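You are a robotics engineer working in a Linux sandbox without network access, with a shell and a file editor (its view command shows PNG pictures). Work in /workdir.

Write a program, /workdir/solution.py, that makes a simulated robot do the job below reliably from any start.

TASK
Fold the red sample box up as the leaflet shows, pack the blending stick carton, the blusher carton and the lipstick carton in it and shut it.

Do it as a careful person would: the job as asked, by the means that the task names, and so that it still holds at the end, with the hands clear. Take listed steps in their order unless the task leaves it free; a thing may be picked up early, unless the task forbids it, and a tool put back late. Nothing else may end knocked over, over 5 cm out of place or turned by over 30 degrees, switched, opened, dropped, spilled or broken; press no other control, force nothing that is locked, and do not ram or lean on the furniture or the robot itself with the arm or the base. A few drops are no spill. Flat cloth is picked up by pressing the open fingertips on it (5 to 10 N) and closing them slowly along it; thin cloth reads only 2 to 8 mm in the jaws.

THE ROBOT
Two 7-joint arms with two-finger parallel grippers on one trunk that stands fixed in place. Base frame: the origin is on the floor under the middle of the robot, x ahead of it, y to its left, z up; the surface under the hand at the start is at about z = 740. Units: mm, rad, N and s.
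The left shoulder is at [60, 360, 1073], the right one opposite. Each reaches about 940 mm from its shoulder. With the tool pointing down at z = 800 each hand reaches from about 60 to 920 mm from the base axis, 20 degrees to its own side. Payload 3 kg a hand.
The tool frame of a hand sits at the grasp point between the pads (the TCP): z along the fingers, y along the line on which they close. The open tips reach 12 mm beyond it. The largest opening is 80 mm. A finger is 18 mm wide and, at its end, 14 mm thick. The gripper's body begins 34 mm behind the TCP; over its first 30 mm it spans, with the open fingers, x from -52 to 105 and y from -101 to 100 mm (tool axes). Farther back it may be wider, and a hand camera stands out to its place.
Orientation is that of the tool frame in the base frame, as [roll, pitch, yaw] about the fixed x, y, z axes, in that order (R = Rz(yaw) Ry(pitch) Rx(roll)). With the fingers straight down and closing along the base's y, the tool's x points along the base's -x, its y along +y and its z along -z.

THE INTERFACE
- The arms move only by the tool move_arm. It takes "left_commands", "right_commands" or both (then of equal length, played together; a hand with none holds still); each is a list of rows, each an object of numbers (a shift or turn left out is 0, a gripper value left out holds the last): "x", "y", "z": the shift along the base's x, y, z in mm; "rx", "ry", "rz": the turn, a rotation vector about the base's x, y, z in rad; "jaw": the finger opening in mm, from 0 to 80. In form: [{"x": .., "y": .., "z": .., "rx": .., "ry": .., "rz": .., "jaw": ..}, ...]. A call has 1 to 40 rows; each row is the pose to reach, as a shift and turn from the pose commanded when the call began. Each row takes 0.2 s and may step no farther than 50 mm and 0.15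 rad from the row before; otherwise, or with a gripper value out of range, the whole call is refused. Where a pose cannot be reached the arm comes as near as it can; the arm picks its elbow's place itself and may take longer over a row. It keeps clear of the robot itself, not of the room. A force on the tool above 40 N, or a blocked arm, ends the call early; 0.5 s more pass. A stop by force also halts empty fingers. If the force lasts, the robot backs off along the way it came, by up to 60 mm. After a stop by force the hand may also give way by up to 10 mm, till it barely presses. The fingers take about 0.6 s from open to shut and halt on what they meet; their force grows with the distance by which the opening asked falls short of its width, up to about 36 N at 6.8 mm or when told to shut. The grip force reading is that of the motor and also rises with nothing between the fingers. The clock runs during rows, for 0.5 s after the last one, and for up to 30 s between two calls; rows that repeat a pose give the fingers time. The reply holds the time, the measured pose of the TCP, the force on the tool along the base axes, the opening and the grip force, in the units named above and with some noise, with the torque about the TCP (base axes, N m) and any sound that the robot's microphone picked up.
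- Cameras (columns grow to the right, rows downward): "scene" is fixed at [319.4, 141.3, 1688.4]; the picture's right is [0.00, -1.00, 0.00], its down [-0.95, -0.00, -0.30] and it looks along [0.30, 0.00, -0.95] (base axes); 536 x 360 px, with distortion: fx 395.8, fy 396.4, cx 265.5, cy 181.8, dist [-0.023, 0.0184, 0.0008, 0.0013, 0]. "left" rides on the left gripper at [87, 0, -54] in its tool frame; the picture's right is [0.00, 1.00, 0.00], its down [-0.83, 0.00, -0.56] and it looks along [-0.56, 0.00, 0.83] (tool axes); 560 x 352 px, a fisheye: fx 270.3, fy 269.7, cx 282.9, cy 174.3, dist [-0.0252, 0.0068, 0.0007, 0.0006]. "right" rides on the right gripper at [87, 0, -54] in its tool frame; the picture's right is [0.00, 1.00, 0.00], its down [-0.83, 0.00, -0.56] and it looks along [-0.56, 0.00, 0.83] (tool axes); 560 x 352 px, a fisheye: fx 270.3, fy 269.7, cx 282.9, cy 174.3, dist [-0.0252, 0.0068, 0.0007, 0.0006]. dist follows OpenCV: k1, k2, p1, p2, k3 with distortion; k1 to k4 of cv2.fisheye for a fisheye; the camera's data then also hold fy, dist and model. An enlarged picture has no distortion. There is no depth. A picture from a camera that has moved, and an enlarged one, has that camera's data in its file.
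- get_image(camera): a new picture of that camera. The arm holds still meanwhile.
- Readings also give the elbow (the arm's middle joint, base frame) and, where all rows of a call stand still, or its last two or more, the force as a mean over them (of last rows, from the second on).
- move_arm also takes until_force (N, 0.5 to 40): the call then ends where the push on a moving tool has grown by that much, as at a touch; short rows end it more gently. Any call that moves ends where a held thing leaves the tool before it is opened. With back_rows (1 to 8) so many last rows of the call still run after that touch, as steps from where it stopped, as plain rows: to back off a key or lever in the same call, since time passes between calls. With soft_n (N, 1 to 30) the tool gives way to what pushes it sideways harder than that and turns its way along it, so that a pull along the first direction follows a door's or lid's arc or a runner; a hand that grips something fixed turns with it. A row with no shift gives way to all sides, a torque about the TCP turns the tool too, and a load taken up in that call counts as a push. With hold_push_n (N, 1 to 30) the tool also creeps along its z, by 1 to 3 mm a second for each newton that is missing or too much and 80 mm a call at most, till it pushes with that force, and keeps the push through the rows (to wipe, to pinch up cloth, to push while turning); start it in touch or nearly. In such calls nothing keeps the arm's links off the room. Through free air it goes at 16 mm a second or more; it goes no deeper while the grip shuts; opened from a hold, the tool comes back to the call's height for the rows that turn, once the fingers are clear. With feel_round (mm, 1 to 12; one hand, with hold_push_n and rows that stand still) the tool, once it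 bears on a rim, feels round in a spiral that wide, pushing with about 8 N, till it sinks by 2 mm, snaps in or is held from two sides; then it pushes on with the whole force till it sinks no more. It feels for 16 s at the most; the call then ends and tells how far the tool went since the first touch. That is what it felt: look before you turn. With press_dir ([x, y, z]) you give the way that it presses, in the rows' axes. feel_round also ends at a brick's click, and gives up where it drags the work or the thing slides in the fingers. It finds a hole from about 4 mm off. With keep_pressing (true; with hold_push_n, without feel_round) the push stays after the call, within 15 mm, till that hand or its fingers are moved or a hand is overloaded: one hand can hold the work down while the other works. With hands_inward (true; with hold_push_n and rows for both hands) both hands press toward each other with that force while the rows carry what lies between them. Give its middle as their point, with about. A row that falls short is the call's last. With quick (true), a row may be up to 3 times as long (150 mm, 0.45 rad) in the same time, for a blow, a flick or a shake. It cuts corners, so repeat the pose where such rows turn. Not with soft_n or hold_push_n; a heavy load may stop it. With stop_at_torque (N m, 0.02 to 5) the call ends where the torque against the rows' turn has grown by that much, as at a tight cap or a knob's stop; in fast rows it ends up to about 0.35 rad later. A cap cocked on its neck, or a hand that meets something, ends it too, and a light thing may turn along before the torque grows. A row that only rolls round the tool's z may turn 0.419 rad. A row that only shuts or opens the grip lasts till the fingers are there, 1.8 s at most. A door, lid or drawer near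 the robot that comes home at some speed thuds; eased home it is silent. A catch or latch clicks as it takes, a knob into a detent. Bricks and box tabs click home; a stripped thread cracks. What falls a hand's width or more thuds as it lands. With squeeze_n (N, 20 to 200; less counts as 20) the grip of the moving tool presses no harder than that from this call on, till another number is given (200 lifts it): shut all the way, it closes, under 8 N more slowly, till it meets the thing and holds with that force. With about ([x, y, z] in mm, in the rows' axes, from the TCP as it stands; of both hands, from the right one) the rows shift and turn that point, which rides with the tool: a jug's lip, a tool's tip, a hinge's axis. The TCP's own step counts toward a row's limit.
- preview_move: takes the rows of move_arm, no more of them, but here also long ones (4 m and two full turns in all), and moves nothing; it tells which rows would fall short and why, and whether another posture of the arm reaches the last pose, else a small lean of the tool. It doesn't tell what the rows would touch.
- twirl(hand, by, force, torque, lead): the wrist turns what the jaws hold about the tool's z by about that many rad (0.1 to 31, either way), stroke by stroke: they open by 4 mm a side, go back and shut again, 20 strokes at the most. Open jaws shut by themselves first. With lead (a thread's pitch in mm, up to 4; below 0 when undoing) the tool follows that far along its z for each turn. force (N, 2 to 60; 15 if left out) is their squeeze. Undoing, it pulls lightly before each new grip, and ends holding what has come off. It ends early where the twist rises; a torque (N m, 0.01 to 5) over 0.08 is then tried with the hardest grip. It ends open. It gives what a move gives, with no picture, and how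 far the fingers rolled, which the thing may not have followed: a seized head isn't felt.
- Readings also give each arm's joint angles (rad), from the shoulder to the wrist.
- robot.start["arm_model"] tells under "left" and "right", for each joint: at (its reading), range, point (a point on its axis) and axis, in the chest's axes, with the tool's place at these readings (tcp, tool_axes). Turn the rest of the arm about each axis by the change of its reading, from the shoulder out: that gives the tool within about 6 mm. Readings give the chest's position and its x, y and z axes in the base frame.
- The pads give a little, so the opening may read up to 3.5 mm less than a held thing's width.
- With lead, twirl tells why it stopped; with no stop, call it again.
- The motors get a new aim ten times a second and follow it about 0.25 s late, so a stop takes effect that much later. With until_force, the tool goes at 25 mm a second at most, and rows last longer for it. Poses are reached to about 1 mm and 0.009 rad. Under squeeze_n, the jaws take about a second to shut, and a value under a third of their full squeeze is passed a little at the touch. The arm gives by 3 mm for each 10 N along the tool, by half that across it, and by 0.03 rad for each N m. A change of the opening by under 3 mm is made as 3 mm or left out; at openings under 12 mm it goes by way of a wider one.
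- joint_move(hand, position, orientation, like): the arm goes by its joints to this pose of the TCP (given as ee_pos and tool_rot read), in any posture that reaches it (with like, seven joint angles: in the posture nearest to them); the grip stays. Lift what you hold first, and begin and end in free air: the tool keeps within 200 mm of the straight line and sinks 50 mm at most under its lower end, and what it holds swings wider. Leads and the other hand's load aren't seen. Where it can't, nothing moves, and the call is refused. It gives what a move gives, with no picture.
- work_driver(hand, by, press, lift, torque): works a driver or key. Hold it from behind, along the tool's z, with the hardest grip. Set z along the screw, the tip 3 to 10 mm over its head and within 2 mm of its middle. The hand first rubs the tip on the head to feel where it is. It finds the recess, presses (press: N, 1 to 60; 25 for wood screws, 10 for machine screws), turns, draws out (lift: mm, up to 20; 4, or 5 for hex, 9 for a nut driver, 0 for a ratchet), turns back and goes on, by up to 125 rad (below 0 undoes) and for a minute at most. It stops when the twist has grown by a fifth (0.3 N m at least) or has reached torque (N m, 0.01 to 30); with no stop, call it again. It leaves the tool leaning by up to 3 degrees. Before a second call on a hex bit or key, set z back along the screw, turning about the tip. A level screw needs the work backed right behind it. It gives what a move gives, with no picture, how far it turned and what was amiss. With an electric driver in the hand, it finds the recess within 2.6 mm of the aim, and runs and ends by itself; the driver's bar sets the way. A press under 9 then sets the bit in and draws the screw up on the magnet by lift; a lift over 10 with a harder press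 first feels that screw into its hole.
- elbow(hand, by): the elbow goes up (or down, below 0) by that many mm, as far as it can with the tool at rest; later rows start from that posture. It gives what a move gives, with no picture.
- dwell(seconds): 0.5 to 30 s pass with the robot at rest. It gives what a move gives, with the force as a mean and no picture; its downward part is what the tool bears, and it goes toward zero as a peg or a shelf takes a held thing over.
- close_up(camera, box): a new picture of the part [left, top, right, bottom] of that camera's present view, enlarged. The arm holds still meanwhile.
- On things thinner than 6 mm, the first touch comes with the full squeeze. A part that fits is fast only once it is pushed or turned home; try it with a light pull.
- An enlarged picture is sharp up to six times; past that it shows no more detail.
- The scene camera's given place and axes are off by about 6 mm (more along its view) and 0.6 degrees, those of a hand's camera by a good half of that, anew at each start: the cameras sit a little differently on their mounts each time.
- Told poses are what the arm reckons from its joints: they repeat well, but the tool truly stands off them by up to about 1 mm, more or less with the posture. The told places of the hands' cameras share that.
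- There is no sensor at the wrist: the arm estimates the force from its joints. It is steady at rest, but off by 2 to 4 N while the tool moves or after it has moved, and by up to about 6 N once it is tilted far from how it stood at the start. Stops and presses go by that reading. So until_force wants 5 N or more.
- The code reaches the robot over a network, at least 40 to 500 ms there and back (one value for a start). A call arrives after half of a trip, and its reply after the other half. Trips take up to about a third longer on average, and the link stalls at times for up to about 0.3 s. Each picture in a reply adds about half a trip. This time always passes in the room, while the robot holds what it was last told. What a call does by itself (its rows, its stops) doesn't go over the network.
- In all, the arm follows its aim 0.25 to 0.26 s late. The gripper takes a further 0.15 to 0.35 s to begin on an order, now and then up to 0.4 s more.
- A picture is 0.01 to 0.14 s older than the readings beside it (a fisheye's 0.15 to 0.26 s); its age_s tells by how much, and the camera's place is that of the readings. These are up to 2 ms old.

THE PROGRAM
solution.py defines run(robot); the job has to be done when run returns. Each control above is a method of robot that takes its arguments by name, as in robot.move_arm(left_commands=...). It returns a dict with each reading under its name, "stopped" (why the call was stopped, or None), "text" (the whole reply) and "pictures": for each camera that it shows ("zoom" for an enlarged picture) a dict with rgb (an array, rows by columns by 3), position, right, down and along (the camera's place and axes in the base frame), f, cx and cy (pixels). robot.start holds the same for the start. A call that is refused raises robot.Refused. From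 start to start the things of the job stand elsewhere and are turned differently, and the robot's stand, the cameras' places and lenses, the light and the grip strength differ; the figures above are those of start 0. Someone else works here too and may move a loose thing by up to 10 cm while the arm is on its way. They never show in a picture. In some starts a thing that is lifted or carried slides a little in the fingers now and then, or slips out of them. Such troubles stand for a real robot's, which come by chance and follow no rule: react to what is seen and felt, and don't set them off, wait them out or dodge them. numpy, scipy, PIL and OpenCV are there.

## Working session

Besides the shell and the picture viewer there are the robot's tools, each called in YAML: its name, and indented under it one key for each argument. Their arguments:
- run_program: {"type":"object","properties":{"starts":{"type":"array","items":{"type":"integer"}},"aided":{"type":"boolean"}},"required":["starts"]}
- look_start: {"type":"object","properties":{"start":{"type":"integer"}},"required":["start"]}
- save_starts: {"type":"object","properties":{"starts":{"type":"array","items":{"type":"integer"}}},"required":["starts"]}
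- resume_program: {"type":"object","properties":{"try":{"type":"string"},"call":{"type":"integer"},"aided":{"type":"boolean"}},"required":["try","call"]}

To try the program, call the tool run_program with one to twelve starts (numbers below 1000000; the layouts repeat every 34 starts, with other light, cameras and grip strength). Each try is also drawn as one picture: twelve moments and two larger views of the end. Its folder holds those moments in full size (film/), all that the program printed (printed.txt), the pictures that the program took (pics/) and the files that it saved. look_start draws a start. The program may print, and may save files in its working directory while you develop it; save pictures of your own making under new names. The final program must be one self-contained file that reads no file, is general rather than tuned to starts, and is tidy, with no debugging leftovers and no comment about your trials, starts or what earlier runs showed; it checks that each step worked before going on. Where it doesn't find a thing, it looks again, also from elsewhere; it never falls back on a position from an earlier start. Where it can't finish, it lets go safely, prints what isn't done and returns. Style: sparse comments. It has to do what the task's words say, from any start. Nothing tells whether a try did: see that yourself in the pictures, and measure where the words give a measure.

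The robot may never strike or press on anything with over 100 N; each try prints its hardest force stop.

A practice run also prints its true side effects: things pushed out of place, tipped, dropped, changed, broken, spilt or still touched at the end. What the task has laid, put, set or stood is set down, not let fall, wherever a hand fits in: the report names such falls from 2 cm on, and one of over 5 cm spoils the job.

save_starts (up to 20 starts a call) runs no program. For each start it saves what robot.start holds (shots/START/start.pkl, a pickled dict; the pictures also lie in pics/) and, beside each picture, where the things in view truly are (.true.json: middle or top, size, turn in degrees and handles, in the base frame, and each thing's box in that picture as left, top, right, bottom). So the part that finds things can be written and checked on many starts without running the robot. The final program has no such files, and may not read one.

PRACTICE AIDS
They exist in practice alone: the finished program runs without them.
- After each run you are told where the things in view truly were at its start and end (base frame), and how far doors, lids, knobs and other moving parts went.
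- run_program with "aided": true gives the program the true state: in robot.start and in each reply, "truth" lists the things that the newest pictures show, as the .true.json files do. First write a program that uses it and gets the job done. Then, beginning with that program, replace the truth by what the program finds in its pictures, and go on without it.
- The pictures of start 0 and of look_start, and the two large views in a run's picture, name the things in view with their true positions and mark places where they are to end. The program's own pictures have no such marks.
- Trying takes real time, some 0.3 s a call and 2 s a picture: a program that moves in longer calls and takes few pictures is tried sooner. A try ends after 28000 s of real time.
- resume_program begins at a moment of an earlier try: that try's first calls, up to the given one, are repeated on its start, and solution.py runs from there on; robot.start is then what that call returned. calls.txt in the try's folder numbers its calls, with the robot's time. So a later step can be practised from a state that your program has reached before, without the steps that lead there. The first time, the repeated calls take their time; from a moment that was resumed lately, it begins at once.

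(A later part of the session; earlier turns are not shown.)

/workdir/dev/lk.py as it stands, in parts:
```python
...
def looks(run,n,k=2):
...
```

run_program:
  starts: [100,101,102,103,104,105,106,107,108,109]
  aided: true

```text
start 100: the program ran to its end; ended at 1093 s after 724 calls; force stops 0; side effects: none; picture: runs/057_start100/film.png
truly, at the start (base frame, mm): red sample box middle [597.0, -44.0, 741.0], turned -78.0 degrees; blending stick carton middle [643.0, 214.0, 750.0], turned -50.0 degrees; red sample box inside top [599.0, -44.0, 743.0], turned -78.0 degrees; blusher carton middle [684.0, -236.0, 749.0], turned 147.0 degrees; lipstick carton middle [545.0, -268.0, 751.0], turned -153.0 degrees; gold applicator head middle [607.0, 394.0, 762.0], turned -78.0 degrees; red sample box left back ear middle [651.0, 82.0, 741.0], turned to 0.0 degrees (shut 90.0, open 0.0); red sample box left side middle [575.0, 67.0, 741.0], turned to 0.0 degrees (shut 90.0, open 0.0); gold applicator head middle [688.0, 397.0, 762.0], turned -96.0 degrees; red sample box left front ear middle [496.0, 51.0, 741.0], turned to -0.0 degrees (shut 90.0, open 0.0); red sample box left lid wing middle [727.0, 87.0, 741.0], turned to 0.0 degrees (shut 90.0, open 0.0); gold applicator head middle [605.0, 458.0, 762.0], turned -91.0 degrees; gold applicator head middle [692.0, 459.0, 762.0], turned -100.0 degrees; red sample box right front ear middle [541.0, -171.0, 741.0], turned to -0.0 degrees (shut 90.0, open 0.0); red sample box right side middle [620.0, -155.0, 741.0], turned to 0.0 degrees (shut 90.0, open 0.0); red sample box back wall middle [674.0, -28.0, 741.0], turned to -0.0 degrees (shut 90.0, open 0.0)
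truly, at the end (base frame, mm): red sample box middle [528.0, -71.0, 741.0], turned -3.0 degrees; red sample box inside top [529.0, -69.0, 743.0], turned -3.0 degrees; red sample box wall top middle [526.0, -124.0, 785.0], turned to 80.1 degrees (shut 90.0, open 0.0); red sample box lid flap middle [526.0, -116.0, 767.0], turned to 86.1 degrees (shut 90.0, open 0.0); red sample box front wall middle [526.0, -128.0, 763.0], turned to 89.4 degrees (shut 90.0, open 0.0); red sample box inner wall middle [526.0, -121.0, 765.0], turned to 98.8 degrees (shut 90.0, open 0.0); red sample box lid middle [529.0, -64.0, 784.0], turned to 93.3 degrees (shut 90.0, open 0.0); red sample box right side middle [620.0, -75.0, 763.0], turned to 89.4 degrees (shut 90.0, open 0.0); red sample box left side middle [437.0, -67.0, 763.0], turned to 89.4 degrees (shut 90.0, open 0.0); red sample box back wall middle [531.0, -13.0, 763.0], turned to 87.1 degrees (shut 90.0, open 0.0); gold applicator head middle [607.0, 394.0, 762.0], turned -78.0 degrees; gold applicator head middle [688.0, 397.0, 762.0], turned -96.0 degrees; gold applicator head middle [605.0, 458.0, 762.0], turned -91.0 degrees; gold applicator head middle [692.0, 459.0, 762.0], turned -100.0 degrees
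truly, parts that move: red sample box left back ear turns from 90 (shut) to 0 (open) degrees: 0 at the start, -27.3 to 155.5 on the way, 89.3 at the end; red sample box left side turns from 90 (shut) to 0 (open) degrees: 0 at the start, -0.5 to 145.8 on the way, 89.4 at the end; red sample box left front ear turns from 90 (shut) to 0 (open) degrees: -0 at the start, -27.4 to 158.7 on the way, 89.6 at the end; red sample box left lid wing turns from 90 (shut) to 0 (open) degrees: 0 at the start, 0 to 159.9 on the way, 94.8 at the end; red sample box right front ear turns from 90 (shut) to 0 (open) degrees: -0 at the start, -22.9 to 155.4 on the way, 89.7 at the end; red sample box right side turns from 90 (shut) to 0 (open) degrees: 0 at the start, 0 to 144.2 on the way, 89.4 at the end; red sample box back wall turns from 90 (shut) to 0 (open) degrees: -0 at the start, -1.9 to 90.6 on the way, 87.1 at the end; red sample box front wall turns from 90 (shut) to 0 (open) degrees: -0 at the start, -0.1 to 91.1 on the way, 89.4 at the end

start 101: the program ran to its end; ended at 1151 s after 742 calls; force stops 1, the hardest at 40 N; side effects: none; picture: runs/057_start101/film.png
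truly, at the start (base frame, mm): red sample box middle [502.0, -24.0, 741.0], turned -67.0 degrees; blending stick carton middle [408.0, 162.0, 750.0], turned 93.0 degrees; red sample box inside top [504.0, -24.0, 743.0], turned -67.0 degrees; blusher carton middle [483.0, -261.0, 749.0], turned 132.0 degrees; lipstick carton middle [601.0, -210.0, 751.0], turned 44.0 degrees; red sample box right front ear middle [472.0, -159.0, 741.0], turned to -0.0 degrees (shut 90.0, open 0.0); red sample box right side middle [546.0, -129.0, 741.0], turned to 0.0 degrees (shut 90.0, open 0.0); red sample box left lid wing middle [605.0, 129.0, 741.0], turned to 0.0 degrees (shut 90.0, open 0.0); red sample box right back ear middle [617.0, -99.0, 741.0], turned to 0.0 degrees (shut 90.0, open 0.0); red sample box left back ear middle [531.0, 110.0, 741.0], turned to 0.0 degrees (shut 90.0, open 0.0); red sample box front wall middle [430.0, -54.0, 741.0], turned to -0.0 degrees (shut 90.0, open 0.0); red sample box wall top middle [407.0, -64.0, 741.0], turned to -0.0 degrees (shut 90.0, open 0.0); red sample box inner wall middle [385.0, -73.0, 741.0], turned to 0.0 degrees (shut 90.0, open 0.0); gold applicator head middle [588.0, 397.0, 762.0], turned -96.0 degrees; red sample box lid flap middle [705.0, 60.0, 741.0], turned to 0.0 degrees (shut 90.0, open 0.0); red sample box lid middle [642.0, 34.0, 741.0], turned to -0.0 degrees (shut 90.0, open 0.0)
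truly, at the end (base frame, mm): red sample box inside top [433.0, -68.0, 743.0], turned -1.0 degrees; red sample box wall top middle [432.0, -123.0, 785.0], turned to 80.3 degrees (shut 90.0, open 0.0); red sample box lid flap middle [432.0, -115.0, 768.0], turned to 87.0 degrees (shut 90.0, open 0.0); red sample box front wall middle [432.0, -126.0, 763.0], turned to 89.4 degrees (shut 90.0, open 0.0); red sample box inner wall middle [432.0, -119.0, 765.0], turned to 98.6 degrees (shut 90.0, open 0.0); red sample box lid middle [433.0, -62.0, 785.0], turned to 92.3 degrees (shut 90.0, open 0.0); red sample box right side middle [525.0, -71.0, 763.0], turned to 89.4 degrees (shut 90.0, open 0.0); red sample box left side middle [341.0, -68.0, 763.0], turned to 89.4 degrees (shut 90.0, open 0.0); red sample box back wall middle [434.0, -12.0, 763.0], turned to 87.0 degrees (shut 90.0, open 0.0); gold applicator head middle [507.0, 394.0, 762.0], turned -78.0 degrees; gold applicator head middle [588.0, 397.0, 762.0], turned -96.0 degrees; gold applicator head middle [505.0, 458.0, 762.0], turned -91.0 degrees; gold applicator head middle [592.0, 459.0, 762.0], turned -100.0 degrees
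truly, parts that move: red sample box right front ear turns from 90 (shut) to 0 (open) degrees: -0 at the start, -25.7 to 158.9 on the way, 89.6 at the end; red sample box right side turns from 90 (shut) to 0 (open) degrees: 0 at the start, 0 to 145.3 on the way, 89.4 at the end; red sample box left lid wing turns from 90 (shut) to 0 (open) degrees: 0 at the start, 0 to 161.7 on the way, 95.9 at the end; red sample box right back ear turns from 90 (shut) to 0 (open) degrees: 0 at the start, -25.7 to 155 on the way, 89.3 at the end; red sample box left back ear turns from 90 (shut) to 0 (open) degrees: 0 at the start, -33.9 to 156.9 on the way, 89.3 at the end; red sample box front wall turns from 90 (shut) to 0 (open) degrees: -0 at the start, -0.1 to 90.9 on the way, 89.4 at the end; red sample box wall top turns from 90 (shut) to 0 (open) degrees: -0 at the start, -0 to 98.5 on the way, 80.3 at the end; red sample box inner wall turns from 90 (shut) to 0 (open) degrees: 0 at the start, 0 to 108.7 on the way, 98.6 at the end

start 102: the program ran to its end; ended at 1124 s after 735 calls; force stops 0; side effects: none; picture: runs/057_start102/film.png
truly, at the start (base frame, mm): red sample box middle [551.0, 97.0, 741.0], turned 48.0 degrees; blending stick carton middle [624.0, 407.0, 750.0], turned -147.0 degrees; red sample box inside top [549.0, 98.0, 743.0], turned 48.0 degrees; blusher carton middle [452.0, -130.0, 749.0], turned 31.0 degrees; lipstick carton middle [661.0, -158.0, 751.0], turned -175.0 degrees; red sample box right lid wing middle [506.0, 276.0, 741.0], turned to 0.0 degrees (shut 90.0, open 0.0); red sample box right back ear middle [570.0, 233.0, 741.0], turned to 0.0 degrees (shut 90.0, open 0.0); red sample box lid middle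 [439.0, 199.0, 741.0], turned to -0.0 degrees (shut 90.0, open 0.0); red sample box back wall middle [493.0, 150.0, 741.0], turned to -0.0 degrees (shut 90.0, open 0.0); red sample box right side middle [627.0, 180.0, 741.0], turned to 0.0 degrees (shut 90.0, open 0.0); red sample box lid flap middle [388.0, 245.0, 741.0], turned to 0.0 degrees (shut 90.0, open 0.0); gold applicator head middle [557.0, 494.0, 762.0], turned -78.0 degrees; red sample box right front ear middle [686.0, 126.0, 741.0], turned to -0.0 degrees (shut 90.0, open 0.0); red sample box left front ear middle [534.0, -41.0, 741.0], turned to -0.0 degrees (shut 90.0, open 0.0); red sample box left lid wing middle [368.0, 125.0, 741.0], turned to 0.0 degrees (shut 90.0, open 0.0); gold applicator head middle [638.0, 497.0, 762.0], turned -96.0 degrees
truly, at the end (base frame, mm): red sample box inside top [483.0, -67.0, 743.0], turned -2.0 degrees; red sample box wall top middle [481.0, -122.0, 785.0], turned to 85.2 degrees (shut 90.0, open 0.0); red sample box front wall middle [481.0, -125.0, 763.0], turned to 89.3 degrees (shut 90.0, open 0.0); red sample box lid flap middle [481.0, -114.0, 766.0], turned to 85.6 degrees (shut 90.0, open 0.0); red sample box inner wall middle [481.0, -118.0, 764.0], turned to 93.9 degrees (shut 90.0, open 0.0); red sample box lid middle [483.0, -61.0, 784.0], turned to 93.8 degrees (shut 90.0, open 0.0); red sample box right side middle [575.0, -71.0, 763.0], turned to 89.4 degrees (shut 90.0, open 0.0); red sample box left side middle [391.0, -65.0, 763.0], turned to 89.4 degrees (shut 90.0, open 0.0); red sample box back wall middle [485.0, -11.0, 763.0], turned to 87.1 degrees (shut 90.0, open 0.0); gold applicator head middle [557.0, 494.0, 762.0], turned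 -78.0 degrees
truly, parts that move: red sample box right lid wing turns from 90 (shut) to 0 (open) degrees: 0 at the start, 0 to 159.8 on the way, 94.8 at the end; red sample box right back ear turns from 90 (shut) to 0 (open) degrees: 0 at the start, -27.2 to 154.5 on the way, 89.3 at the end; red sample box lid turns from 90 (shut) to 0 (open) degrees: -0 at the start, -1.4 to 93.8 on the way, 93.8 at the end; red sample box back wall turns from 90 (shut) to 0 (open) degrees: -0 at the start, -2.2 to 90.6 on the way, 87.1 at the end; red sample box right side turns from 90 (shut) to 0 (open) degrees: 0 at the start, 0 to 145.8 on the way, 89.4 at the end; red sample box lid flap turns from 90 (shut) to 0 (open) degrees: 0 at the start, -0.1 to 111.8 on the way, 85.6 at the end; red sample box right front ear turns from 90 (shut) to 0 (open) degrees: -0 at the start, -27.2 to 159.2 on the way, 89.5 at the end; red sample box left front ear turns from 90 (shut) to 0 (open) degrees: -0 at the start, -27.9 to 156.5 on the way, 89.5 at the end

start 103: the program ran to its end; ended at 950 s after 592 calls; force stops 0; side effects: sample stick was dropped, not set down; blending stick carton was let fall 15 cm into its place; picture: runs/057_start103/film.png
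truly, at the start (base frame, mm): red sample box middle [563.0, -9.0, 741.0], turned -104.0 degrees; blending stick carton middle [520.0, 212.0, 750.0], turned -110.0 degrees; red sample box inside top [565.0, -10.0, 743.0], turned -104.0 degrees; blusher carton middle [552.0, -245.0, 749.0], turned -154.0 degrees; lipstick carton middle [603.0, -338.0, 751.0], turned -77.0 degrees; red sample box left front ear middle [512.0, 119.0, 741.0], turned to -0.0 degrees (shut 90.0, open 0.0); red sample box left side middle [590.0, 101.0, 741.0], turned to 0.0 degrees (shut 90.0, open 0.0); gold applicator head middle [557.0, 344.0, 762.0], turned -78.0 degrees; red sample box left back ear middle [665.0, 82.0, 741.0], turned to 0.0 degrees (shut 90.0, open 0.0); gold applicator head middle [638.0, 347.0, 762.0], turned -96.0 degrees; red sample box front wall middle [487.0, 9.0, 741.0], turned to -0.0 degrees (shut 90.0, open 0.0); red sample box wall top middle [463.0, 15.0, 741.0], turned to -0.0 degrees (shut 90.0, open 0.0); red sample box inner wall middle [439.0, 20.0, 741.0], turned to -0.0 degrees (shut 90.0, open 0.0); gold applicator head middle [555.0, 408.0, 762.0], turned -91.0 degrees; red sample box back wall middle [639.0, -28.0, 741.0], turned to -0.0 degrees (shut 90.0, open 0.0); red sample box left lid wing middle [737.0, 54.0, 741.0], turned to 0.0 degrees (shut 90.0, open 0.0)
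truly, at the end (base frame, mm): red sample box middle [479.0, -57.0, 776.0], turned -3.0 degrees; blending stick carton middle [502.0, 69.0, 754.0], turned -99.0 degrees; red sample box inside top [479.0, -55.0, 776.0], turned -3.0 degrees; blusher carton middle [662.0, -278.0, 749.0], turned -180.0 degrees; lipstick carton middle [603.0, -338.0, 751.0], turned -77.0 degrees; red sample box wall top middle [478.0, -72.0, 843.0], turned to 80.9 degrees (shut 90.0, open 0.0); red sample box front wall middle [477.0, -88.0, 828.0], turned to 89.4 degrees (shut 90.0, open 0.0); red sample box inner wall middle [478.0, -82.0, 825.0], turned to 98.0 degrees (shut 90.0, open 0.0); red sample box right side middle [572.0, -48.0, 793.0], turned to 88.5 degrees (shut 90.0, open 0.0); red sample box lid flap middle [489.0, 142.0, 756.0], turned to 59.0 degrees (shut 90.0, open 0.0); red sample box left side middle [388.0, -39.0, 793.0], turned to 88.5 degrees (shut 90.0, open 0.0); red sample box right lid wing middle [572.0, 81.0, 757.0], turned to 94.6 degrees (shut 90.0, open 0.0); red sample box lid middle [486.0, 82.0, 742.0], turned to -0.3 degrees (shut 90.0, open 0.0); red sample box right back ear middle [549.0, -4.0, 761.0], turned to 88.7 degrees (shut 90.0, open 0.0); red sample box left lid wing middle [400.0, 89.0, 757.0], turned to 93.0 degrees (shut 90.0, open 0.0); red sample box left back ear middle [414.0, 2.0, 761.0], turned to 89.2 degrees (shut 90.0, open 0.0)
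truly, parts that move: red sample box left front ear turns from 90 (shut) to 0 (open) degrees: -0 at the start, -32.2 to 157.6 on the way, 89.7 at the end; red sample box left side turns from 90 (shut) to 0 (open) degrees: 0 at the start, -0.9 to 147.5 on the way, 88.5 at the end; red sample box left back ear turns from 90 (shut) to 0 (open) degrees: 0 at the start, -32.1 to 156.6 on the way, 89.2 at the end; red sample box front wall turns from 90 (shut) to 0 (open) degrees: -0 at the start, -0.1 to 90.9 on the way, 89.4 at the end; red sample box wall top turns from 90 (shut) to 0 (open) degrees: -0 at the start, -0 to 98.7 on the way, 80.9 at the end; red sample box inner wall turns from 90 (shut) to 0 (open) degrees: -0 at the start, -0 to 108.3 on the way, 98 at the end; red sample box back wall turns from 90 (shut) to 0 (open) degrees: -0 at the start, -1.9 to 88.3 on the way, 38 at the end; red sample box left lid wing turns from 90 (shut) to 0 (open) degrees: 0 at the start, 0 to 156.7 on the way, 93 at the end
Not done: pack the cartons, shut the box (the box does not look as it should).

start 104: the program ran to its end; ended at 1107 s after 703 calls; force stops 0; side effects: none; picture: runs/057_start104/film.png
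truly, at the start (base frame, mm): red sample box middle [589.0, -31.0, 741.0], turned -80.0 degrees; blending stick carton middle [674.0, 237.0, 750.0], turned 163.0 degrees; red sample box inside top [591.0, -31.0, 743.0], turned -80.0 degrees; blusher carton middle [610.0, -230.0, 749.0], turned -75.0 degrees; lipstick carton middle [814.0, -206.0, 751.0], turned 167.0 degrees; red sample box right front ear middle [530.0, -156.0, 741.0], turned to -0.0 degrees (shut 90.0, open 0.0); red sample box right side middle [609.0, -143.0, 741.0], turned to 0.0 degrees (shut 90.0, open 0.0); gold applicator head middle [607.0, 344.0, 762.0], turned -78.0 degrees; red sample box right back ear middle [685.0, -129.0, 741.0], turned to 0.0 degrees (shut 90.0, open 0.0); red sample box left side middle [570.0, 80.0, 741.0], turned to 0.0 degrees (shut 90.0, open 0.0); red sample box left back ear middle [646.0, 93.0, 741.0], turned to 0.0 degrees (shut 90.0, open 0.0); gold applicator head middle [688.0, 347.0, 762.0], turned -96.0 degrees; red sample box left front ear middle [491.0, 66.0, 741.0], turned to -0.0 degrees (shut 90.0, open 0.0); red sample box left lid wing middle [723.0, 96.0, 741.0], turned to 0.0 degrees (shut 90.0, open 0.0); gold applicator head middle [605.0, 408.0, 762.0], turned -91.0 degrees; red sample box front wall middle [512.0, -45.0, 741.0], turned to -0.0 degrees (shut 90.0, open 0.0)
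truly, at the end (base frame, mm): red sample box inside top [524.0, -69.0, 743.0], turned -5.0 degrees; red sample box wall top middle [519.0, -124.0, 785.0], turned to 83.1 degrees (shut 90.0, open 0.0); red sample box lid flap middle [520.0, -116.0, 767.0], turned to 86.2 degrees (shut 90.0, open 0.0); red sample box front wall middle [519.0, -128.0, 763.0], turned to 89.3 degrees (shut 90.0, open 0.0); red sample box inner wall middle [519.0, -121.0, 764.0], turned to 95.8 degrees (shut 90.0, open 0.0); red sample box lid middle [524.0, -64.0, 784.0], turned to 93.2 degrees (shut 90.0, open 0.0); red sample box left lid wing middle [438.0, -59.0, 769.0], turned to 93.8 degrees (shut 90.0, open 0.0); red sample box left side middle [432.0, -63.0, 763.0], turned to 89.4 degrees (shut 90.0, open 0.0); red sample box right side middle [615.0, -79.0, 763.0], turned to 89.4 degrees (shut 90.0, open 0.0); red sample box back wall middle [528.0, -13.0, 763.0], turned to 87.1 degrees (shut 90.0, open 0.0); gold applicator head middle [607.0, 344.0, 762.0], turned -78.0 degrees; gold applicator head middle [688.0, 347.0, 762.0], turned -96.0 degrees; gold applicator head middle [605.0, 408.0, 762.0], turned -91.0 degrees; gold applicator head middle [692.0, 409.0, 762.0], turned -100.0 degrees; red cap middle [565.0, 504.0, 752.0], turned 0.0 degrees; red cap middle [619.0, 503.0, 752.0], turned 0.0 degrees
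truly, parts that move: red sample box right front ear turns from 90 (shut) to 0 (open) degrees: -0 at the start, -19.7 to 159 on the way, 89.9 at the end; red sample box right side turns from 90 (shut) to 0 (open) degrees: 0 at the start, 0 to 143.1 on the way, 89.4 at the end; red sample box right back ear turns from 90 (shut) to 0 (open) degrees: 0 at the start, -19.7 to 154 on the way, 89.3 at the end; red sample box left side turns from 90 (shut) to 0 (open) degrees: 0 at the start, -0.5 to 144.2 on the way, 89.4 at the end; red sample box left back ear turns from 90 (shut) to 0 (open) degrees: 0 at the start, -23 to 159.6 on the way, 89.3 at the end; red sample box left front ear turns from 90 (shut) to 0 (open) degrees: -0 at the start, -23 to 159.1 on the way, 89.5 at the end; red sample box left lid wing turns from 90 (shut) to 0 (open) degrees: 0 at the start, 0 to 158.2 on the way, 93.8 at the end; red sample box front wall turns from 90 (shut) to 0 (open) degrees: -0 at the start, -0 to 91.3 on the way, 89.3 at the end

start 105: the program ran to its end; ended at 1031 s after 692 calls; force stops 0; side effects: none; picture: runs/057_start105/film.png
truly, at the start (base frame, mm): red sample box middle [581.0, -142.0, 741.0], turned 83.0 degrees; blending stick carton middle [729.0, 71.0, 750.0], turned 146.0 degrees; red sample box inside top [579.0, -142.0, 743.0], turned 83.0 degrees; blusher carton middle [726.0, -347.0, 749.0], turned -175.0 degrees; lipstick carton middle [465.0, -307.0, 751.0], turned 139.0 degrees; gold applicator head middle [638.0, 297.0, 762.0], turned -96.0 degrees; gold applicator head middle [557.0, 294.0, 762.0], turned -78.0 degrees; red sample box right front ear middle [674.0, -40.0, 741.0], turned to -0.0 degrees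 (shut 90.0, open 0.0); red sample box right side middle [594.0, -30.0, 741.0], turned to 0.0 degrees (shut 90.0, open 0.0); gold applicator head middle [642.0, 359.0, 762.0], turned -100.0 degrees; red sample box right back ear middle [517.0, -21.0, 741.0], turned to 0.0 degrees (shut 90.0, open 0.0); red sample box left back ear middle [490.0, -246.0, 741.0], turned to 0.0 degrees (shut 90.0, open 0.0); gold applicator head middle [555.0, 358.0, 762.0], turned -91.0 degrees; red sample box left side middle [567.0, -255.0, 741.0], turned to 0.0 degrees (shut 90.0, open 0.0); red sample box left lid wing middle [416.0, -226.0, 741.0], turned to 0.0 degrees (shut 90.0, open 0.0); red sample box right lid wing middle [440.0, -23.0, 741.0], turned to 0.0 degrees (shut 90.0, open 0.0)
truly, at the end (base frame, mm): red sample box middle [482.0, -169.0, 741.0], turned 2.0 degrees; blending stick carton middle [443.0, -164.0, 753.0], turned 92.0 degrees; red sample box inside top [482.0, -167.0, 743.0], turned 2.0 degrees; blusher carton middle [560.0, -249.0, 749.0], turned -178.0 degrees; lipstick carton middle [564.0, -368.0, 751.0], turned -90.0 degrees; red sample box wall top middle [484.0, -222.0, 785.0], turned to 87.5 degrees (shut 90.0, open 0.0); red sample box front wall middle [484.0, -225.0, 763.0], turned to 89.3 degrees (shut 90.0, open 0.0); red sample box inner wall middle [484.0, -218.0, 764.0], turned to 91.5 degrees (shut 90.0, open 0.0); red sample box right side middle [573.0, -165.0, 763.0], turned to 89.4 degrees (shut 90.0, open 0.0); red sample box right back ear middle [547.0, -112.0, 763.0], turned to 87.5 degrees (shut 90.0, open 0.0); red sample box right lid wing middle [563.0, -41.0, 813.0], turned to 94.5 degrees (shut 90.0, open 0.0); red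 sample box back wall middle [479.0, -95.0, 755.0], turned to 37.9 degrees (shut 90.0, open 0.0); red sample box left side middle [390.0, -172.0, 763.0], turned to 89.4 degrees (shut 90.0, open 0.0); red sample box left back ear middle [412.0, -118.0, 763.0], turned to 88.8 degrees (shut 90.0, open 0.0); red sample box lid middle [477.0, -37.0, 800.0], turned to -0.1 degrees (shut 90.0, open 0.0); red sample box lid flap middle [475.0, 1.0, 848.0], turned to 57.8 degrees (shut 90.0, open 0.0)
truly, parts that move: red sample box right front ear turns from 90 (shut) to 0 (open) degrees: -0 at the start, -27.3 to 157 on the way, 89.8 at the end; red sample box right side turns from 90 (shut) to 0 (open) degrees: 0 at the start, 0 to 145.8 on the way, 89.4 at the end; red sample box right back ear turns from 90 (shut) to 0 (open) degrees: 0 at the start, -27.3 to 154.7 on the way, 87.5 at the end; red sample box left back ear turns from 90 (shut) to 0 (open) degrees: 0 at the start, -37.7 to 156.2 on the way, 88.8 at the end; red sample box left side turns from 90 (shut) to 0 (open) degrees: 0 at the start, -0.4 to 148.9 on the way, 89.4 at the end; red sample box left lid wing turns from 90 (shut) to 0 (open) degrees: 0 at the start, -0.1 to 160.8 on the way, 95.4 at the end; red sample box right lid wing turns from 90 (shut) to 0 (open) degrees: 0 at the start, 0 to 159.5 on the way, 94.5 at the end; red sample box back wall turns from 90 (shut) to 0 (open) degrees: -0 at the start, -2.3 to 88.3 on the way, 37.9 at the end
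Not done: pack the cartons, shut the box (the blusher carton could not be gripped).

start 106: the program ran to its end; ended at 1434 s after 765 calls; force stops 0; side effects: none; picture: runs/057_start106/film.png
truly, at the start (base frame, mm): red sample box middle [657.0, 103.0, 741.0], turned -52.0 degrees; blending stick carton middle [511.0, 317.0, 750.0], turned -115.0 degrees; red sample box inside top [658.0, 104.0, 743.0], turned -52.0 degrees; blusher carton middle [524.0, -169.0, 749.0], turned 92.0 degrees; lipstick carton middle [689.0, -118.0, 751.0], turned 37.0 degrees; red sample box right front ear middle [663.0, -35.0, 741.0], turned to -0.0 degrees (shut 90.0, open 0.0); red sample box left front ear middle [524.0, 143.0, 741.0], turned to -0.0 degrees (shut 90.0, open 0.0); red sample box inner wall middle [556.0, 25.0, 741.0], turned to 0.0 degrees (shut 90.0, open 0.0); red sample box left side middle [587.0, 193.0, 741.0], turned to 0.0 degrees (shut 90.0, open 0.0); red sample box wall top middle [575.0, 40.0, 741.0], turned to -0.0 degrees (shut 90.0, open 0.0); red sample box front wall middle [595.0, 55.0, 741.0], turned to -0.0 degrees (shut 90.0, open 0.0); red sample box right side middle [726.0, 14.0, 741.0], turned to 0.0 degrees (shut 90.0, open 0.0); gold applicator head middle [607.0, 444.0, 762.0], turned -78.0 degrees; red sample box left back ear middle [649.0, 240.0, 741.0], turned to 0.0 degrees (shut 90.0, open 0.0); gold applicator head middle [605.0, 508.0, 762.0], turned -91.0 degrees; red sample box left lid wing middle [715.0, 279.0, 741.0], turned to 0.0 degrees (shut 90.0, open 0.0)
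truly, at the end (base frame, mm): red sample box middle [534.0, -70.0, 741.0], turned 0.0 degrees; red sample box inside top [534.0, -68.0, 743.0], turned 0.0 degrees; red sample box wall top middle [534.0, -124.0, 785.0], turned to 80.8 degrees (shut 90.0, open 0.0); red sample box lid flap middle [534.0, -115.0, 769.0], turned to 87.3 degrees (shut 90.0, open 0.0); red sample box front wall middle [533.0, -127.0, 763.0], turned to 89.4 degrees (shut 90.0, open 0.0); red sample box inner wall middle [534.0, -120.0, 764.0], turned to 98.1 degrees (shut 90.0, open 0.0); red sample box lid middle [534.0, -63.0, 785.0], turned to 92.0 degrees (shut 90.0, open 0.0); red sample box left side middle [442.0, -69.0, 763.0], turned to 89.4 degrees (shut 90.0, open 0.0); red sample box right side middle [626.0, -71.0, 763.0], turned to 89.4 degrees (shut 90.0, open 0.0); red sample box back wall middle [534.0, -12.0, 763.0], turned to 86.9 degrees (shut 90.0, open 0.0); gold applicator head middle [607.0, 444.0, 762.0], turned -78.0 degrees; gold applicator head middle [688.0, 447.0, 762.0], turned -96.0 degrees; gold applicator head middle [605.0, 508.0, 762.0], turned -91.0 degrees
truly, parts that move: red sample box right front ear turns from 90 (shut) to 0 (open) degrees: -0 at the start, -24.2 to 158.6 on the way, 89.7 at the end; red sample box left front ear turns from 90 (shut) to 0 (open) degrees: -0 at the start, -27.9 to 156.7 on the way, 89.7 at the end; red sample box inner wall turns from 90 (shut) to 0 (open) degrees: 0 at the start, 0 to 107.6 on the way, 98.1 at the end; red sample box left side turns from 90 (shut) to 0 (open) degrees: 0 at the start, -0.8 to 146.4 on the way, 89.4 at the end; red sample box wall top turns from 90 (shut) to 0 (open) degrees: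 -0 at the start, -0 to 98.7 on the way, 80.8 at the end; red sample box front wall turns from 90 (shut) to 0 (open) degrees: -0 at the start, -0.1 to 90.7 on the way, 89.4 at the end; red sample box right side turns from 90 (shut) to 0 (open) degrees: 0 at the start, 0 to 144.7 on the way, 89.4 at the end; red sample box left back ear turns from 90 (shut) to 0 (open) degrees: 0 at the start, -27.9 to 157.1 on the way, 89.3 at the end

start 107: the program ran to its end; ended at 1150 s after 749 calls; force stops 0; side effects: sample stick on the floor; sample blush on the floor; picture: runs/057_start107/film.png
truly, at the start (base frame, mm): red sample box middle [621.0, 69.0, 741.0], turned -149.0 degrees; blending stick carton middle [596.0, 351.0, 750.0], turned 177.0 degrees; red sample box inside top [622.0, 68.0, 743.0], turned -149.0 degrees; blusher carton middle [444.0, -51.0, 749.0], turned -142.0 degrees; lipstick carton middle [496.0, -175.0, 751.0], turned -148.0 degrees; red sample box right lid wing middle [612.0, -115.0, 741.0], turned to 0.0 degrees (shut 90.0, open 0.0); red sample box right back ear middle [564.0, -55.0, 741.0], turned to 0.0 degrees (shut 90.0, open 0.0); red sample box right side middle [524.0, 11.0, 741.0], turned to 0.0 degrees (shut 90.0, open 0.0); red sample box lid middle [699.0, -61.0, 741.0], turned to -0.0 degrees (shut 90.0, open 0.0); red sample box back wall middle [661.0, 2.0, 741.0], turned to -0.0 degrees (shut 90.0, open 0.0); red sample box inner wall middle [556.0, 179.0, 741.0], turned to 0.0 degrees (shut 90.0, open 0.0); red sample box left front ear middle [677.0, 196.0, 741.0], turned to -0.0 degrees (shut 90.0, open 0.0); red sample box lid flap middle [734.0, -120.0, 741.0], turned to 0.0 degrees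 (shut 90.0, open 0.0); red sample box wall top middle [568.0, 158.0, 741.0], turned to -0.0 degrees (shut 90.0, open 0.0); red sample box front wall middle [581.0, 136.0, 741.0], turned to -0.0 degrees (shut 90.0, open 0.0); red sample box right front ear middle [483.0, 80.0, 741.0], turned to -0.0 degrees (shut 90.0, open 0.0)
truly, at the end (base frame, mm): red sample box middle [306.0, -103.0, 84.0], turned 142.0 degrees; red sample box inside top [307.0, -101.0, 83.0], turned 142.0 degrees; blusher carton middle [275.0, 23.0, 25.0], turned -146.0 degrees; lipstick carton middle [448.0, -30.0, 751.0], turned -92.0 degrees
truly, parts that move: red sample box right lid wing turns from 90 (shut) to 0 (open) degrees: 0 at the start, 0 to 160.1 on the way, 94.9 at the end; red sample box right back ear turns from 90 (shut) to 0 (open) degrees: 0 at the start, -25.3 to 156.5 on the way, 89.1 at the end; red sample box right side turns from 90 (shut) to 0 (open) degrees: 0 at the start, 0 to 145.1 on the way, 88.7 at the end; red sample box lid turns from 90 (shut) to 0 (open) degrees: -0 at the start, -0.2 to 9.6 on the way, 0.4 at the end; red sample box back wall turns from 90 (shut) to 0 (open) degrees: -0 at the start, -2 to 88.4 on the way, 39.6 at the end; red sample box inner wall turns from 90 (shut) to 0 (open) degrees: 0 at the start, 0 to 108.9 on the way, 95.9 at the end; red sample box left front ear turns from 90 (shut) to 0 (open) degrees: -0 at the start, -37 to 157.3 on the way, 89.5 at the end; red sample box lid flap turns from 90 (shut) to 0 (open) degrees: 0 at the start, -0.1 to 104.1 on the way, 60.2 at the end
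Not done: pack the cartons, shut the box (the box does not look as it should).

start 108: the program ran to its end; ended at 1284 s after 736 calls; force stops 0; side effects: none; picture: runs/057_start108/film.png
truly, at the start (base frame, mm): red sample box middle [641.0, -57.0, 741.0], turned 104.0 degrees; blending stick carton middle [581.0, 206.0, 750.0], turned -13.0 degrees; red sample box inside top [639.0, -57.0, 743.0], turned 104.0 degrees; blusher carton middle [448.0, -274.0, 749.0], turned 44.0 degrees; lipstick carton middle [593.0, -273.0, 751.0], turned -37.0 degrees; red sample box right back ear middle [539.0, 34.0, 741.0], turned to 0.0 degrees (shut 90.0, open 0.0); red sample box right side middle [614.0, 53.0, 741.0], turned to 0.0 degrees (shut 90.0, open 0.0); gold applicator head middle [557.0, 394.0, 762.0], turned -78.0 degrees; red sample box right lid wing middle [468.0, 6.0, 741.0], turned to 0.0 degrees (shut 90.0, open 0.0); red sample box right front ear middle [693.0, 72.0, 741.0], turned to -0.0 degrees (shut 90.0, open 0.0); gold applicator head middle [638.0, 397.0, 762.0], turned -96.0 degrees; red sample box left back ear middle [592.0, -185.0, 741.0], turned to 0.0 degrees (shut 90.0, open 0.0); red sample box left lid wing middle [516.0, -193.0, 741.0], turned to 0.0 degrees (shut 90.0, open 0.0); gold applicator head middle [555.0, 458.0, 762.0], turned -91.0 degrees; red sample box left side middle [668.0, -167.0, 741.0], turned to 0.0 degrees (shut 90.0, open 0.0); red sample box back wall middle [565.0, -75.0, 741.0], turned to -0.0 degrees (shut 90.0, open 0.0)
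truly, at the end (base frame, mm): red sample box middle [481.0, -70.0, 741.0], turned -1.0 degrees; red sample box inside top [481.0, -69.0, 743.0], turned -1.0 degrees; red sample box wall top middle [480.0, -124.0, 785.0], turned to 79.8 degrees (shut 90.0, open 0.0); red sample box front wall middle [480.0, -127.0, 763.0], turned to 89.4 degrees (shut 90.0, open 0.0); red sample box lid flap middle [480.0, -115.0, 766.0], turned to 85.9 degrees (shut 90.0, open 0.0); red sample box inner wall middle [480.0, -120.0, 765.0], turned to 99.1 degrees (shut 90.0, open 0.0); red sample box lid middle [481.0, -63.0, 784.0], turned to 93.6 degrees (shut 90.0, open 0.0); red sample box left side middle [389.0, -68.0, 763.0], turned to 89.4 degrees (shut 90.0, open 0.0); red sample box right side middle [573.0, -72.0, 763.0], turned to 89.4 degrees (shut 90.0, open 0.0); red sample box back wall middle [482.0, -13.0, 763.0], turned to 87.1 degrees (shut 90.0, open 0.0); gold applicator head middle [557.0, 394.0, 762.0], turned -78.0 degrees; gold applicator head middle [638.0, 397.0, 762.0], turned -96.0 degrees; gold applicator head middle [555.0, 458.0, 762.0], turned -91.0 degrees; gold applicator head middle [642.0, 459.0, 762.0], turned -100.0 degrees
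truly, parts that move: red sample box right back ear turns from 90 (shut) to 0 (open) degrees: 0 at the start, -27.9 to 155.2 on the way, 89.3 at the end; red sample box right side turns from 90 (shut) to 0 (open) degrees: 0 at the start, 0 to 146.3 on the way, 89.4 at the end; red sample box right lid wing turns from 90 (shut) to 0 (open) degrees: 0 at the start, 0 to 162.1 on the way, 96.3 at the end; red sample box right front ear turns from 90 (shut) to 0 (open) degrees: -0 at the start, -27.9 to 156.4 on the way, 89.8 at the end; red sample box left back ear turns from 90 (shut) to 0 (open) degrees: 0 at the start, -28.8 to 157.2 on the way, 89.3 at the end; red sample box left lid wing turns from 90 (shut) to 0 (open) degrees: 0 at the start, -0.1 to 159.5 on the way, 94.8 at the end; red sample box left side turns from 90 (shut) to 0 (open) degrees: 0 at the start, -0.6 to 146.8 on the way, 89.4 at the end; red sample box back wall turns from 90 (shut) to 0 (open) degrees: -0 at the start, -1.8 to 90.6 on the way, 87.1 at the end

start 109: the program ran to its end; ended at 1373 s after 826 calls; force stops 0; side effects: none; picture: runs/057_start109/film.png
truly, at the start (base frame, mm): red sample box middle [608.0, -89.0, 741.0], turned -78.0 degrees; blending stick carton middle [620.0, 241.0, 750.0], turned -70.0 degrees; red sample box inside top [610.0, -88.0, 743.0], turned -78.0 degrees; blusher carton middle [590.0, -381.0, 749.0], turned 86.0 degrees; lipstick carton middle [706.0, -313.0, 751.0], turned 180.0 degrees; red sample box right front ear middle [554.0, -216.0, 741.0], turned to -0.0 degrees (shut 90.0, open 0.0); red sample box right side middle [633.0, -199.0, 741.0], turned to 0.0 degrees (shut 90.0, open 0.0); red sample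 box left back ear middle [660.0, 38.0, 741.0], turned to 0.0 degrees (shut 90.0, open 0.0); red sample box wall top middle [508.0, -111.0, 741.0], turned to -0.0 degrees (shut 90.0, open 0.0); red sample box inner wall middle [484.0, -116.0, 741.0], turned to 0.0 degrees (shut 90.0, open 0.0); red sample box front wall middle [532.0, -105.0, 741.0], turned to -0.0 degrees (shut 90.0, open 0.0); red sample box left side middle [584.0, 22.0, 741.0], turned to 0.0 degrees (shut 90.0, open 0.0); red sample box right back ear middle [709.0, -182.0, 741.0], turned to 0.0 degrees (shut 90.0, open 0.0); red sample box left lid wing middle [736.0, 45.0, 741.0], turned to 0.0 degrees (shut 90.0, open 0.0); red sample box left front ear middle [506.0, 4.0, 741.0], turned to -0.0 degrees (shut 90.0, open 0.0); red sample box back wall middle [685.0, -72.0, 741.0], turned to -0.0 degrees (shut 90.0, open 0.0)
truly, at the end (base frame, mm): red sample box middle [532.0, -78.0, 741.0], turned -3.0 degrees; blending stick carton middle [476.0, -70.0, 753.0], turned -93.0 degrees; red sample box inside top [532.0, -76.0, 743.0], turned -3.0 degrees; blusher carton middle [519.0, -68.0, 752.0], turned -3.0 degrees; lipstick carton middle [603.0, -125.0, 798.0], turned -110.0 degrees; red sample box lid flap middle [539.0, 82.0, 858.0], turned to 58.6 degrees (shut 90.0, open 0.0); red sample box wall top middle [530.0, -132.0, 785.0], turned to 79.8 degrees (shut 90.0, open 0.0); red sample box left lid wing middle [452.0, 43.0, 819.0], turned to 95.5 degrees (shut 90.0, open 0.0); red sample box lid middle [538.0, 48.0, 806.0], turned to 0.9 degrees (shut 90.0, open 0.0); red sample box front wall middle [530.0, -135.0, 763.0], turned to 89.4 degrees (shut 90.0, open 0.0); red sample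 box inner wall middle [530.0, -128.0, 765.0], turned to 99.1 degrees (shut 90.0, open 0.0); red sample box right lid wing middle [623.0, 35.0, 819.0], turned to 95.0 degrees (shut 90.0, open 0.0); red sample box left front ear middle [465.0, -129.0, 764.0], turned to 89.5 degrees (shut 90.0, open 0.0); gold applicator head middle [607.0, 344.0, 762.0], turned -78.0 degrees; red sample box right side middle [624.0, -82.0, 763.0], turned to 88.4 degrees (shut 90.0, open 0.0); red sample box left side middle [440.0, -74.0, 763.0], turned to 88.5 degrees (shut 90.0, open 0.0)
truly, parts that move: red sample box right front ear turns from 90 (shut) to 0 (open) degrees: -0 at the start, -23.5 to 156.4 on the way, 89.9 at the end; red sample box right side turns from 90 (shut) to 0 (open) degrees: 0 at the start, 0 to 144.4 on the way, 88.4 at the end; red sample box left back ear turns from 90 (shut) to 0 (open) degrees: 0 at the start, -27.9 to 156.9 on the way, 89.4 at the end; red sample box wall top turns from 90 (shut) to 0 (open) degrees: -0 at the start, -0 to 97.7 on the way, 79.8 at the end; red sample box inner wall turns from 90 (shut) to 0 (open) degrees: 0 at the start, 0 to 108.3 on the way, 99.1 at the end; red sample box front wall turns from 90 (shut) to 0 (open) degrees: -0 at the start, -0.1 to 91.2 on the way, 89.4 at the end; red sample box left side turns from 90 (shut) to 0 (open) degrees: 0 at the start, -0.3 to 146.3 on the way, 88.5 at the end; red sample box right back ear turns from 90 (shut) to 0 (open) degrees: 0 at the start, -23.5 to 155.6 on the way, 89.4 at the end
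Not done: pack the cartons, shut the box (the lipstick carton could not be gripped).
```

```bash
cd /workdir; for d in runs/057_*; do echo "== $d: $(grep -E 'INJECT|refind|False|STOP|CARTON|FAILED' $d/hook.txt | cut -c1-95 | sed 's/^ *//' | awk '!s[$3 $4 $5]++' | tr '\n' ';' | cut -c1-700)"; done
```

```text
== runs/057_start100: INJECT shift 18 lipstic 99;CARTON 22 pick lipstic d78 q0.42;22 refind ('lipstick',);INJECT drop 54 lipstic 0.5 from 38 [([240.0, -59.0], 11, -88, 0)];75 put lipstic False (-7,-247,15) err 2,1,1 z0;INJECT drop 626 lipstic 0.6 from 70 [([85.0, -107.0], 11, 37, 90)];647 put lipstic False (81,-109,35) err 1,2,1 z0;CARTON 674 fill blendin d24 q0.72;
== runs/057_start101: INJECT drop 32 blendin 0.5 from 38 [([-226.0, 62.0], 10, -22, 0)];34 refind ('blending stick',);53 put blendin False (-31,232,91) err -1,0,0 z0;INJECT shift 69 blusher 78;CARTON 74 pick blusher d109 q-0.90;74 refind ('blusher',);STOP 142 square:1128 stopped in row 24 (right hand): the force on the tool passed its limit;INJECT drop 599 blendin 0.45 from 157 [([38.0, 268.0], 10, 90, 180)];620 put blendin False (41,267,88) err -1,0,-1 z0;CARTON 691 fill blendin d22 q0.69;CARTON 691 fill lipstic d12 q0.53;
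== runs/057_start102: INJECT shift 18 blusher 88;CARTON 22 pick blusher d139 q-1.00;22 refind ('blusher',);INJECT drop 54 blusher 0.5 from 38 [([-127.0, -176.0], 9, -32, 0)];75 put blusher False (45,-212,16) err 0,1,-0 z0;INJECT drop 593 blendin 0.45 from 156 [([50.0, 261.0], 10, -22, 0)];595 refind ('blending stick',);614 put blendin False (59,260,156) err 1,1,0 z0;CARTON 685 fill blendin d25 q0.75;CARTON 685 fill lipstic d13 q0.54;
== runs/057_start103: INJECT drop 32 blendin 0.5 from 38 [([-231.0, -63.0], 10, 3, 0)];34 refind ('blending stick',);53 put blendin False (-8,239,80) err 0,0,0 z0;INJECT drop 558 blendin 0.6 from 157 [([18.0, 143.0], 14, 84, 0)];579 put blendin False (24,139,82) err -1,-2,1 z3;pack LOOK FAILED 591 {'wt': 81, 'fw': 89, 'iw': 98, 'rs': 88, 'lf': 59, 'rlw': 95, 'ls': 88, 'r;
== runs/057_start104: INJECT shift 18 blusher 28;CARTON 22 pick blusher d28 q1.00;INJECT drop 36 blusher 0.5 from 38 [([234.0, -3.0], 9, -3, 0)];38 refind ('blusher',);57 put blusher False (38,-229,9) err 1,2,2 z0;INJECT drop 605 lipstic 0.7 from 70 [([134.0, -56.0], 11, 75, 90)];607 refind ('lipstick',);626 put lipstic False (130,-63,72) err -1,-1,0 z0;CARTON 653 fill blendin d32 q0.66;CARTON 653 fill lipstic d12 q0.55;
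== runs/057_start105: INJECT drop 31 lipstic 0.5 from 38 [([-200.0, 41.0], 11, -58, 0)];33 refind ('lipstick',);52 put lipstic False (-65,-193,25) err -1,1,0 z0;INJECT shift 562 blusher 82;CARTON 566 pick blusher d121 q0.38;566 refind ('blusher',);INJECT drop 598 blusher 0.6 from 70 [([83.0, -88.0], 9, 3, 0)];619 put blusher False (82,-89,1) err -0,0,-2 z0;
== runs/057_start106: INJECT drop 31 blendin 0.5 from 38 [([-276.0, 28.0], 10, -6, 0)];33 refind ('blending stick',);52 put blendin False (-148,236,123) err -1,1,1 z0;INJECT shift 68 blusher 45;CARTON 73 pick blusher d45 q0.99;INJECT drop 644 blusher 0.6 from 70 [([82.0, -115.0], 9, 89, 180)];646 refind ('blusher',);665 put blusher False (81,-115,-2) err 1,0,0 z0;CARTON 715 fill blendin d21 q0.68;CARTON 715 fill lipstic d11 q0.54;
== runs/057_start107: INJECT shift 19 blusher 50;CARTON 23 pick blusher d51 q0.99;INJECT drop 37 blusher 0.5 from 38 [([99.0, 166.0], 12, -12, 0)];39 refind ('blusher',);58 put blusher False (-1,-194,22) err -1,-1,2 z3;INJECT drop 666 lipstic 0.8 from 70 [([85.0, -28.0], 58, 72, 3)];668 refind ('lipstick',);CARTON 687 refind lipstic d19 q0.23;687 put lipstic False (95,-13,86) err 11,18,16 z44;CARTON 695 pick lipstic d19 q0.88;CARTON 702 pick lipstic d17 q0.81;CARTON 735 put lipstic d25 q0.81;pack LOOK FAILED 748 {};
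== runs/057_start108: INJECT shift 18 blendin 54;CARTON 22 pick blendin d52 q0.96;INJECT drop 36 blendin 0.5 from 38 [([282.0, -21.0], 10, 70, 0)];38 refind ('blending stick',);57 put blendin False (-46,279,175) err 0,-0,1 z0;INJECT drop 615 blusher 0.45 from 70 [([120.0, -110.0], 9, 1, 0)];617 refind ('blusher',);636 put blusher False (119,-112,-0) err 0,-0,-0 z0;CARTON 686 fill blendin d22 q0.67;CARTON 686 fill lipstic d17 q0.48;
== runs/057_start109: INJECT drop 32 blendin 0.5 from 38 [([-326.0, 93.0], 10, -2, 0)];34 refind ('blending stick',);53 put blendin False (22,338,99) err 1,-0,-1 z0;INJECT shift 53 blusher 50;CARTON 57 pick blusher d49 q1.00;INJECT drop 639 lipstic 0.8 from 70 [([73.0, -44.0], 58, 73, 4)];641 refind ('lipstick',);CARTON 660 refind lipstic d16 q-1.00;660 put lipstic False (17,811,78) err -54,859,8 z44;CARTON 668 pick lipstic d135 q-0.87;CARTON 687 refind lipstic d25 q-1.00;CARTON 691 pick lipstic d140 q-0.92;CARTON 710 refind lipstic d10 q-1.00;CARTON 714 pick lipstic d136 q-0.93;CARTON 733 refind lipstic d6 q-1.00;CARTON 737 pick lipstic d137 q-0.97;CARTON 756 refind lipstic d90 q-0.99;CARTON 760 pick lipstic d13
```

```bash
cd /workdir; tail -22 runs/057_start107/hook.txt | cut -c1-140; ls runs/057_start107/pics | tail -30 | grep png | tr '\n' ' '
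```

```text
615 put blendin True (-39,1,269) err 0,-3,1 z3
620 pack q0.99 (1,-2,358)
648 put blusher True (-13,11,358) err -1,1,1 z3
653 pack q0.99 (0,-1,358)
  MOVED 662 _lo:1462 lipstic [717, -232, 752] [0, 0, 71]
  MOVED 663 _lo:1465 lipstic [717, -232, 823] [-150, 133, -1]
  MOVED 664 _lo:1465 lipstic [567, -99, 822] [1, 2, -24]
  INJECT drop 666 lipstic 0.8 from 70 [([85.0, -28.0], 58, 72, 3)]
668 refind ('lipstick',)
  CARTON 687 refind lipstic d19 q0.23
687 put lipstic False (95,-13,86) err 11,18,16 z44
691 pack q0.90 (1,-1,358)
  CARTON 695 pick lipstic d19 q0.88
  MOVED 696 pick:1239 red sam [484, -67, 741] [-24, 8, 0]
  MOVED 696 pick:1239 lipstic [568, -97, 798] [-2, -3, -47]
  CARTON 702 pick lipstic d17 q0.81
714 put lipstic True (48,-0,449) err -0,-0,1 z0
719 pack q0.96 (-55,34,358) JUMP66 wt=74/83
  T 733 put:1294 ['heard: thud, thud, thud']
  CARTON 735 put lipstic d25 q0.81
735 put lipstic True (21,1,447) err 1,-0,-1 z0
pack LOOK FAILED 748 {}
747_right.png 748_left.png 752_right.png 759_right.png 771_right.png 775_right.png 776_left.png 781_right.png 793_right.png 797_right.png 798_left.png 801_right.png 802_left.png 805_right.png 806_left.png 
```

```bash
cd /workdir; cat > /tmp/t.py <<'EOF'
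exec(open('/workdir/dev/lk.py').read())
ims=[]
for run,n in (('057_start103',583),('057_start105',623),('057_start107',695),('057_start109',664)):
    R=[json.loads(l) for l in open(f'/workdir/runs/{run}/log.jsonl')]; G=[r['n'] for r in R if r['control']=='get_image']
    n=min(G,key=lambda g:abs(g-n)); vs,st,_,T=looks(run,n); v=[v for v in vs if v.camera=='right'] or vs; ims.append(v[-1].rgb.astype(np.uint8))
Image.fromarray(np.vstack([np.hstack(ims[:2]),np.hstack(ims[2:4])])).save('/workdir/pics/m.png')
EOF
python3 /tmp/t.py; python3 dev/lg.py 057_start107 694 716 r box | cut -c1-120
```

```text
694 1231 t1073 r(578.0,-79.1,114.3) F(0,-0,-1) w46.6 box(484,-67,1,-2)
696 1239 t1075 r(560.1,-85.1,48.9) F(-1,-2,1) w46.6 box(460,-59,1,-5)
697 1240 t1077 r(560.0,-84.1,35.1) F(-1,-1,2) w46.6 box(460,-59,1,-5) STOP
698 1070 t1078 r(559.8,-84.6,189.4) F(-0,-0,-1) w46.6 box(460,-59,1,-5)
699 1212 t1079 r(559.8,-84.5,189.7) F(-0,-0,-1) w46.6 box(460,-59,1,-5)
700 1230 t1080 r(560.2,-84.5,113.9) F(0,-1,-0) w46.6 box(460,-59,1,-5)
701 1231 t1081 r(560.1,-84.5,114.0) F(0,-1,-0) w46.6 box(460,-59,1,-5)
703 1239 t1083 r(566.8,-99.7,48.6) F(-1,-1,-0) w46.6 box(460,-59,1,-5)
704 1240 t1085 r(567.0,-99.8,19.0) F(2,-1,0) w46.6 box(460,-59,1,-5)
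705 1242 t1091 r(566.9,-99.8,19.2) F(1,-2,-0) w25.6 g17 box(469,-56,2,-8)
706 1243 t1092 r(566.9,-99.8,19.2) F(1,-2,-0) w25.6 g18 box(469,-56,2,-8)
707 1261 t1093 r(566.9,-100.0,89.0) F(1,-0,-2) w25.6 g17 box(469,-56,70,-8)t1
708 1263 t1095 r(530.2,-65.0,76.0) F(0,0,-0) w25.6 g18 box(428,-32,56,-2)t1
709 1266 t1098 r(529.9,-65.4,21.1) F(-0,0,2) w25.6 g18 box(428,-32,2,-2)t1
710 1292 t1099 r(529.9,-65.5,21.0) F(-0,-0,2) w30.6 box(428,-32,1,-2)
711 1293 t1101 r(530.0,-65.2,65.5) F(-1,-2,-2) w27.6 box(428,-32,1,-2)
712 1294 t1102 r(530.2,-65.4,115.7) F(1,-1,-1) w80.0 box(428,-32,1,-2)
713 1299 t1104 r(530.3,-65.5,115.7) F(1,-1,-1) w80.0 box(428,-32,1,-2)
715 1070 t1105 r(529.7,-65.6,189.3) F(-0,-0,-0) w80.0 box(428,-32,1,-2)
716 1082 t1107 r(0.0,-95.5,200.0) F(2,-2,-0) w80.0 box(-57,32,1,-2)
```

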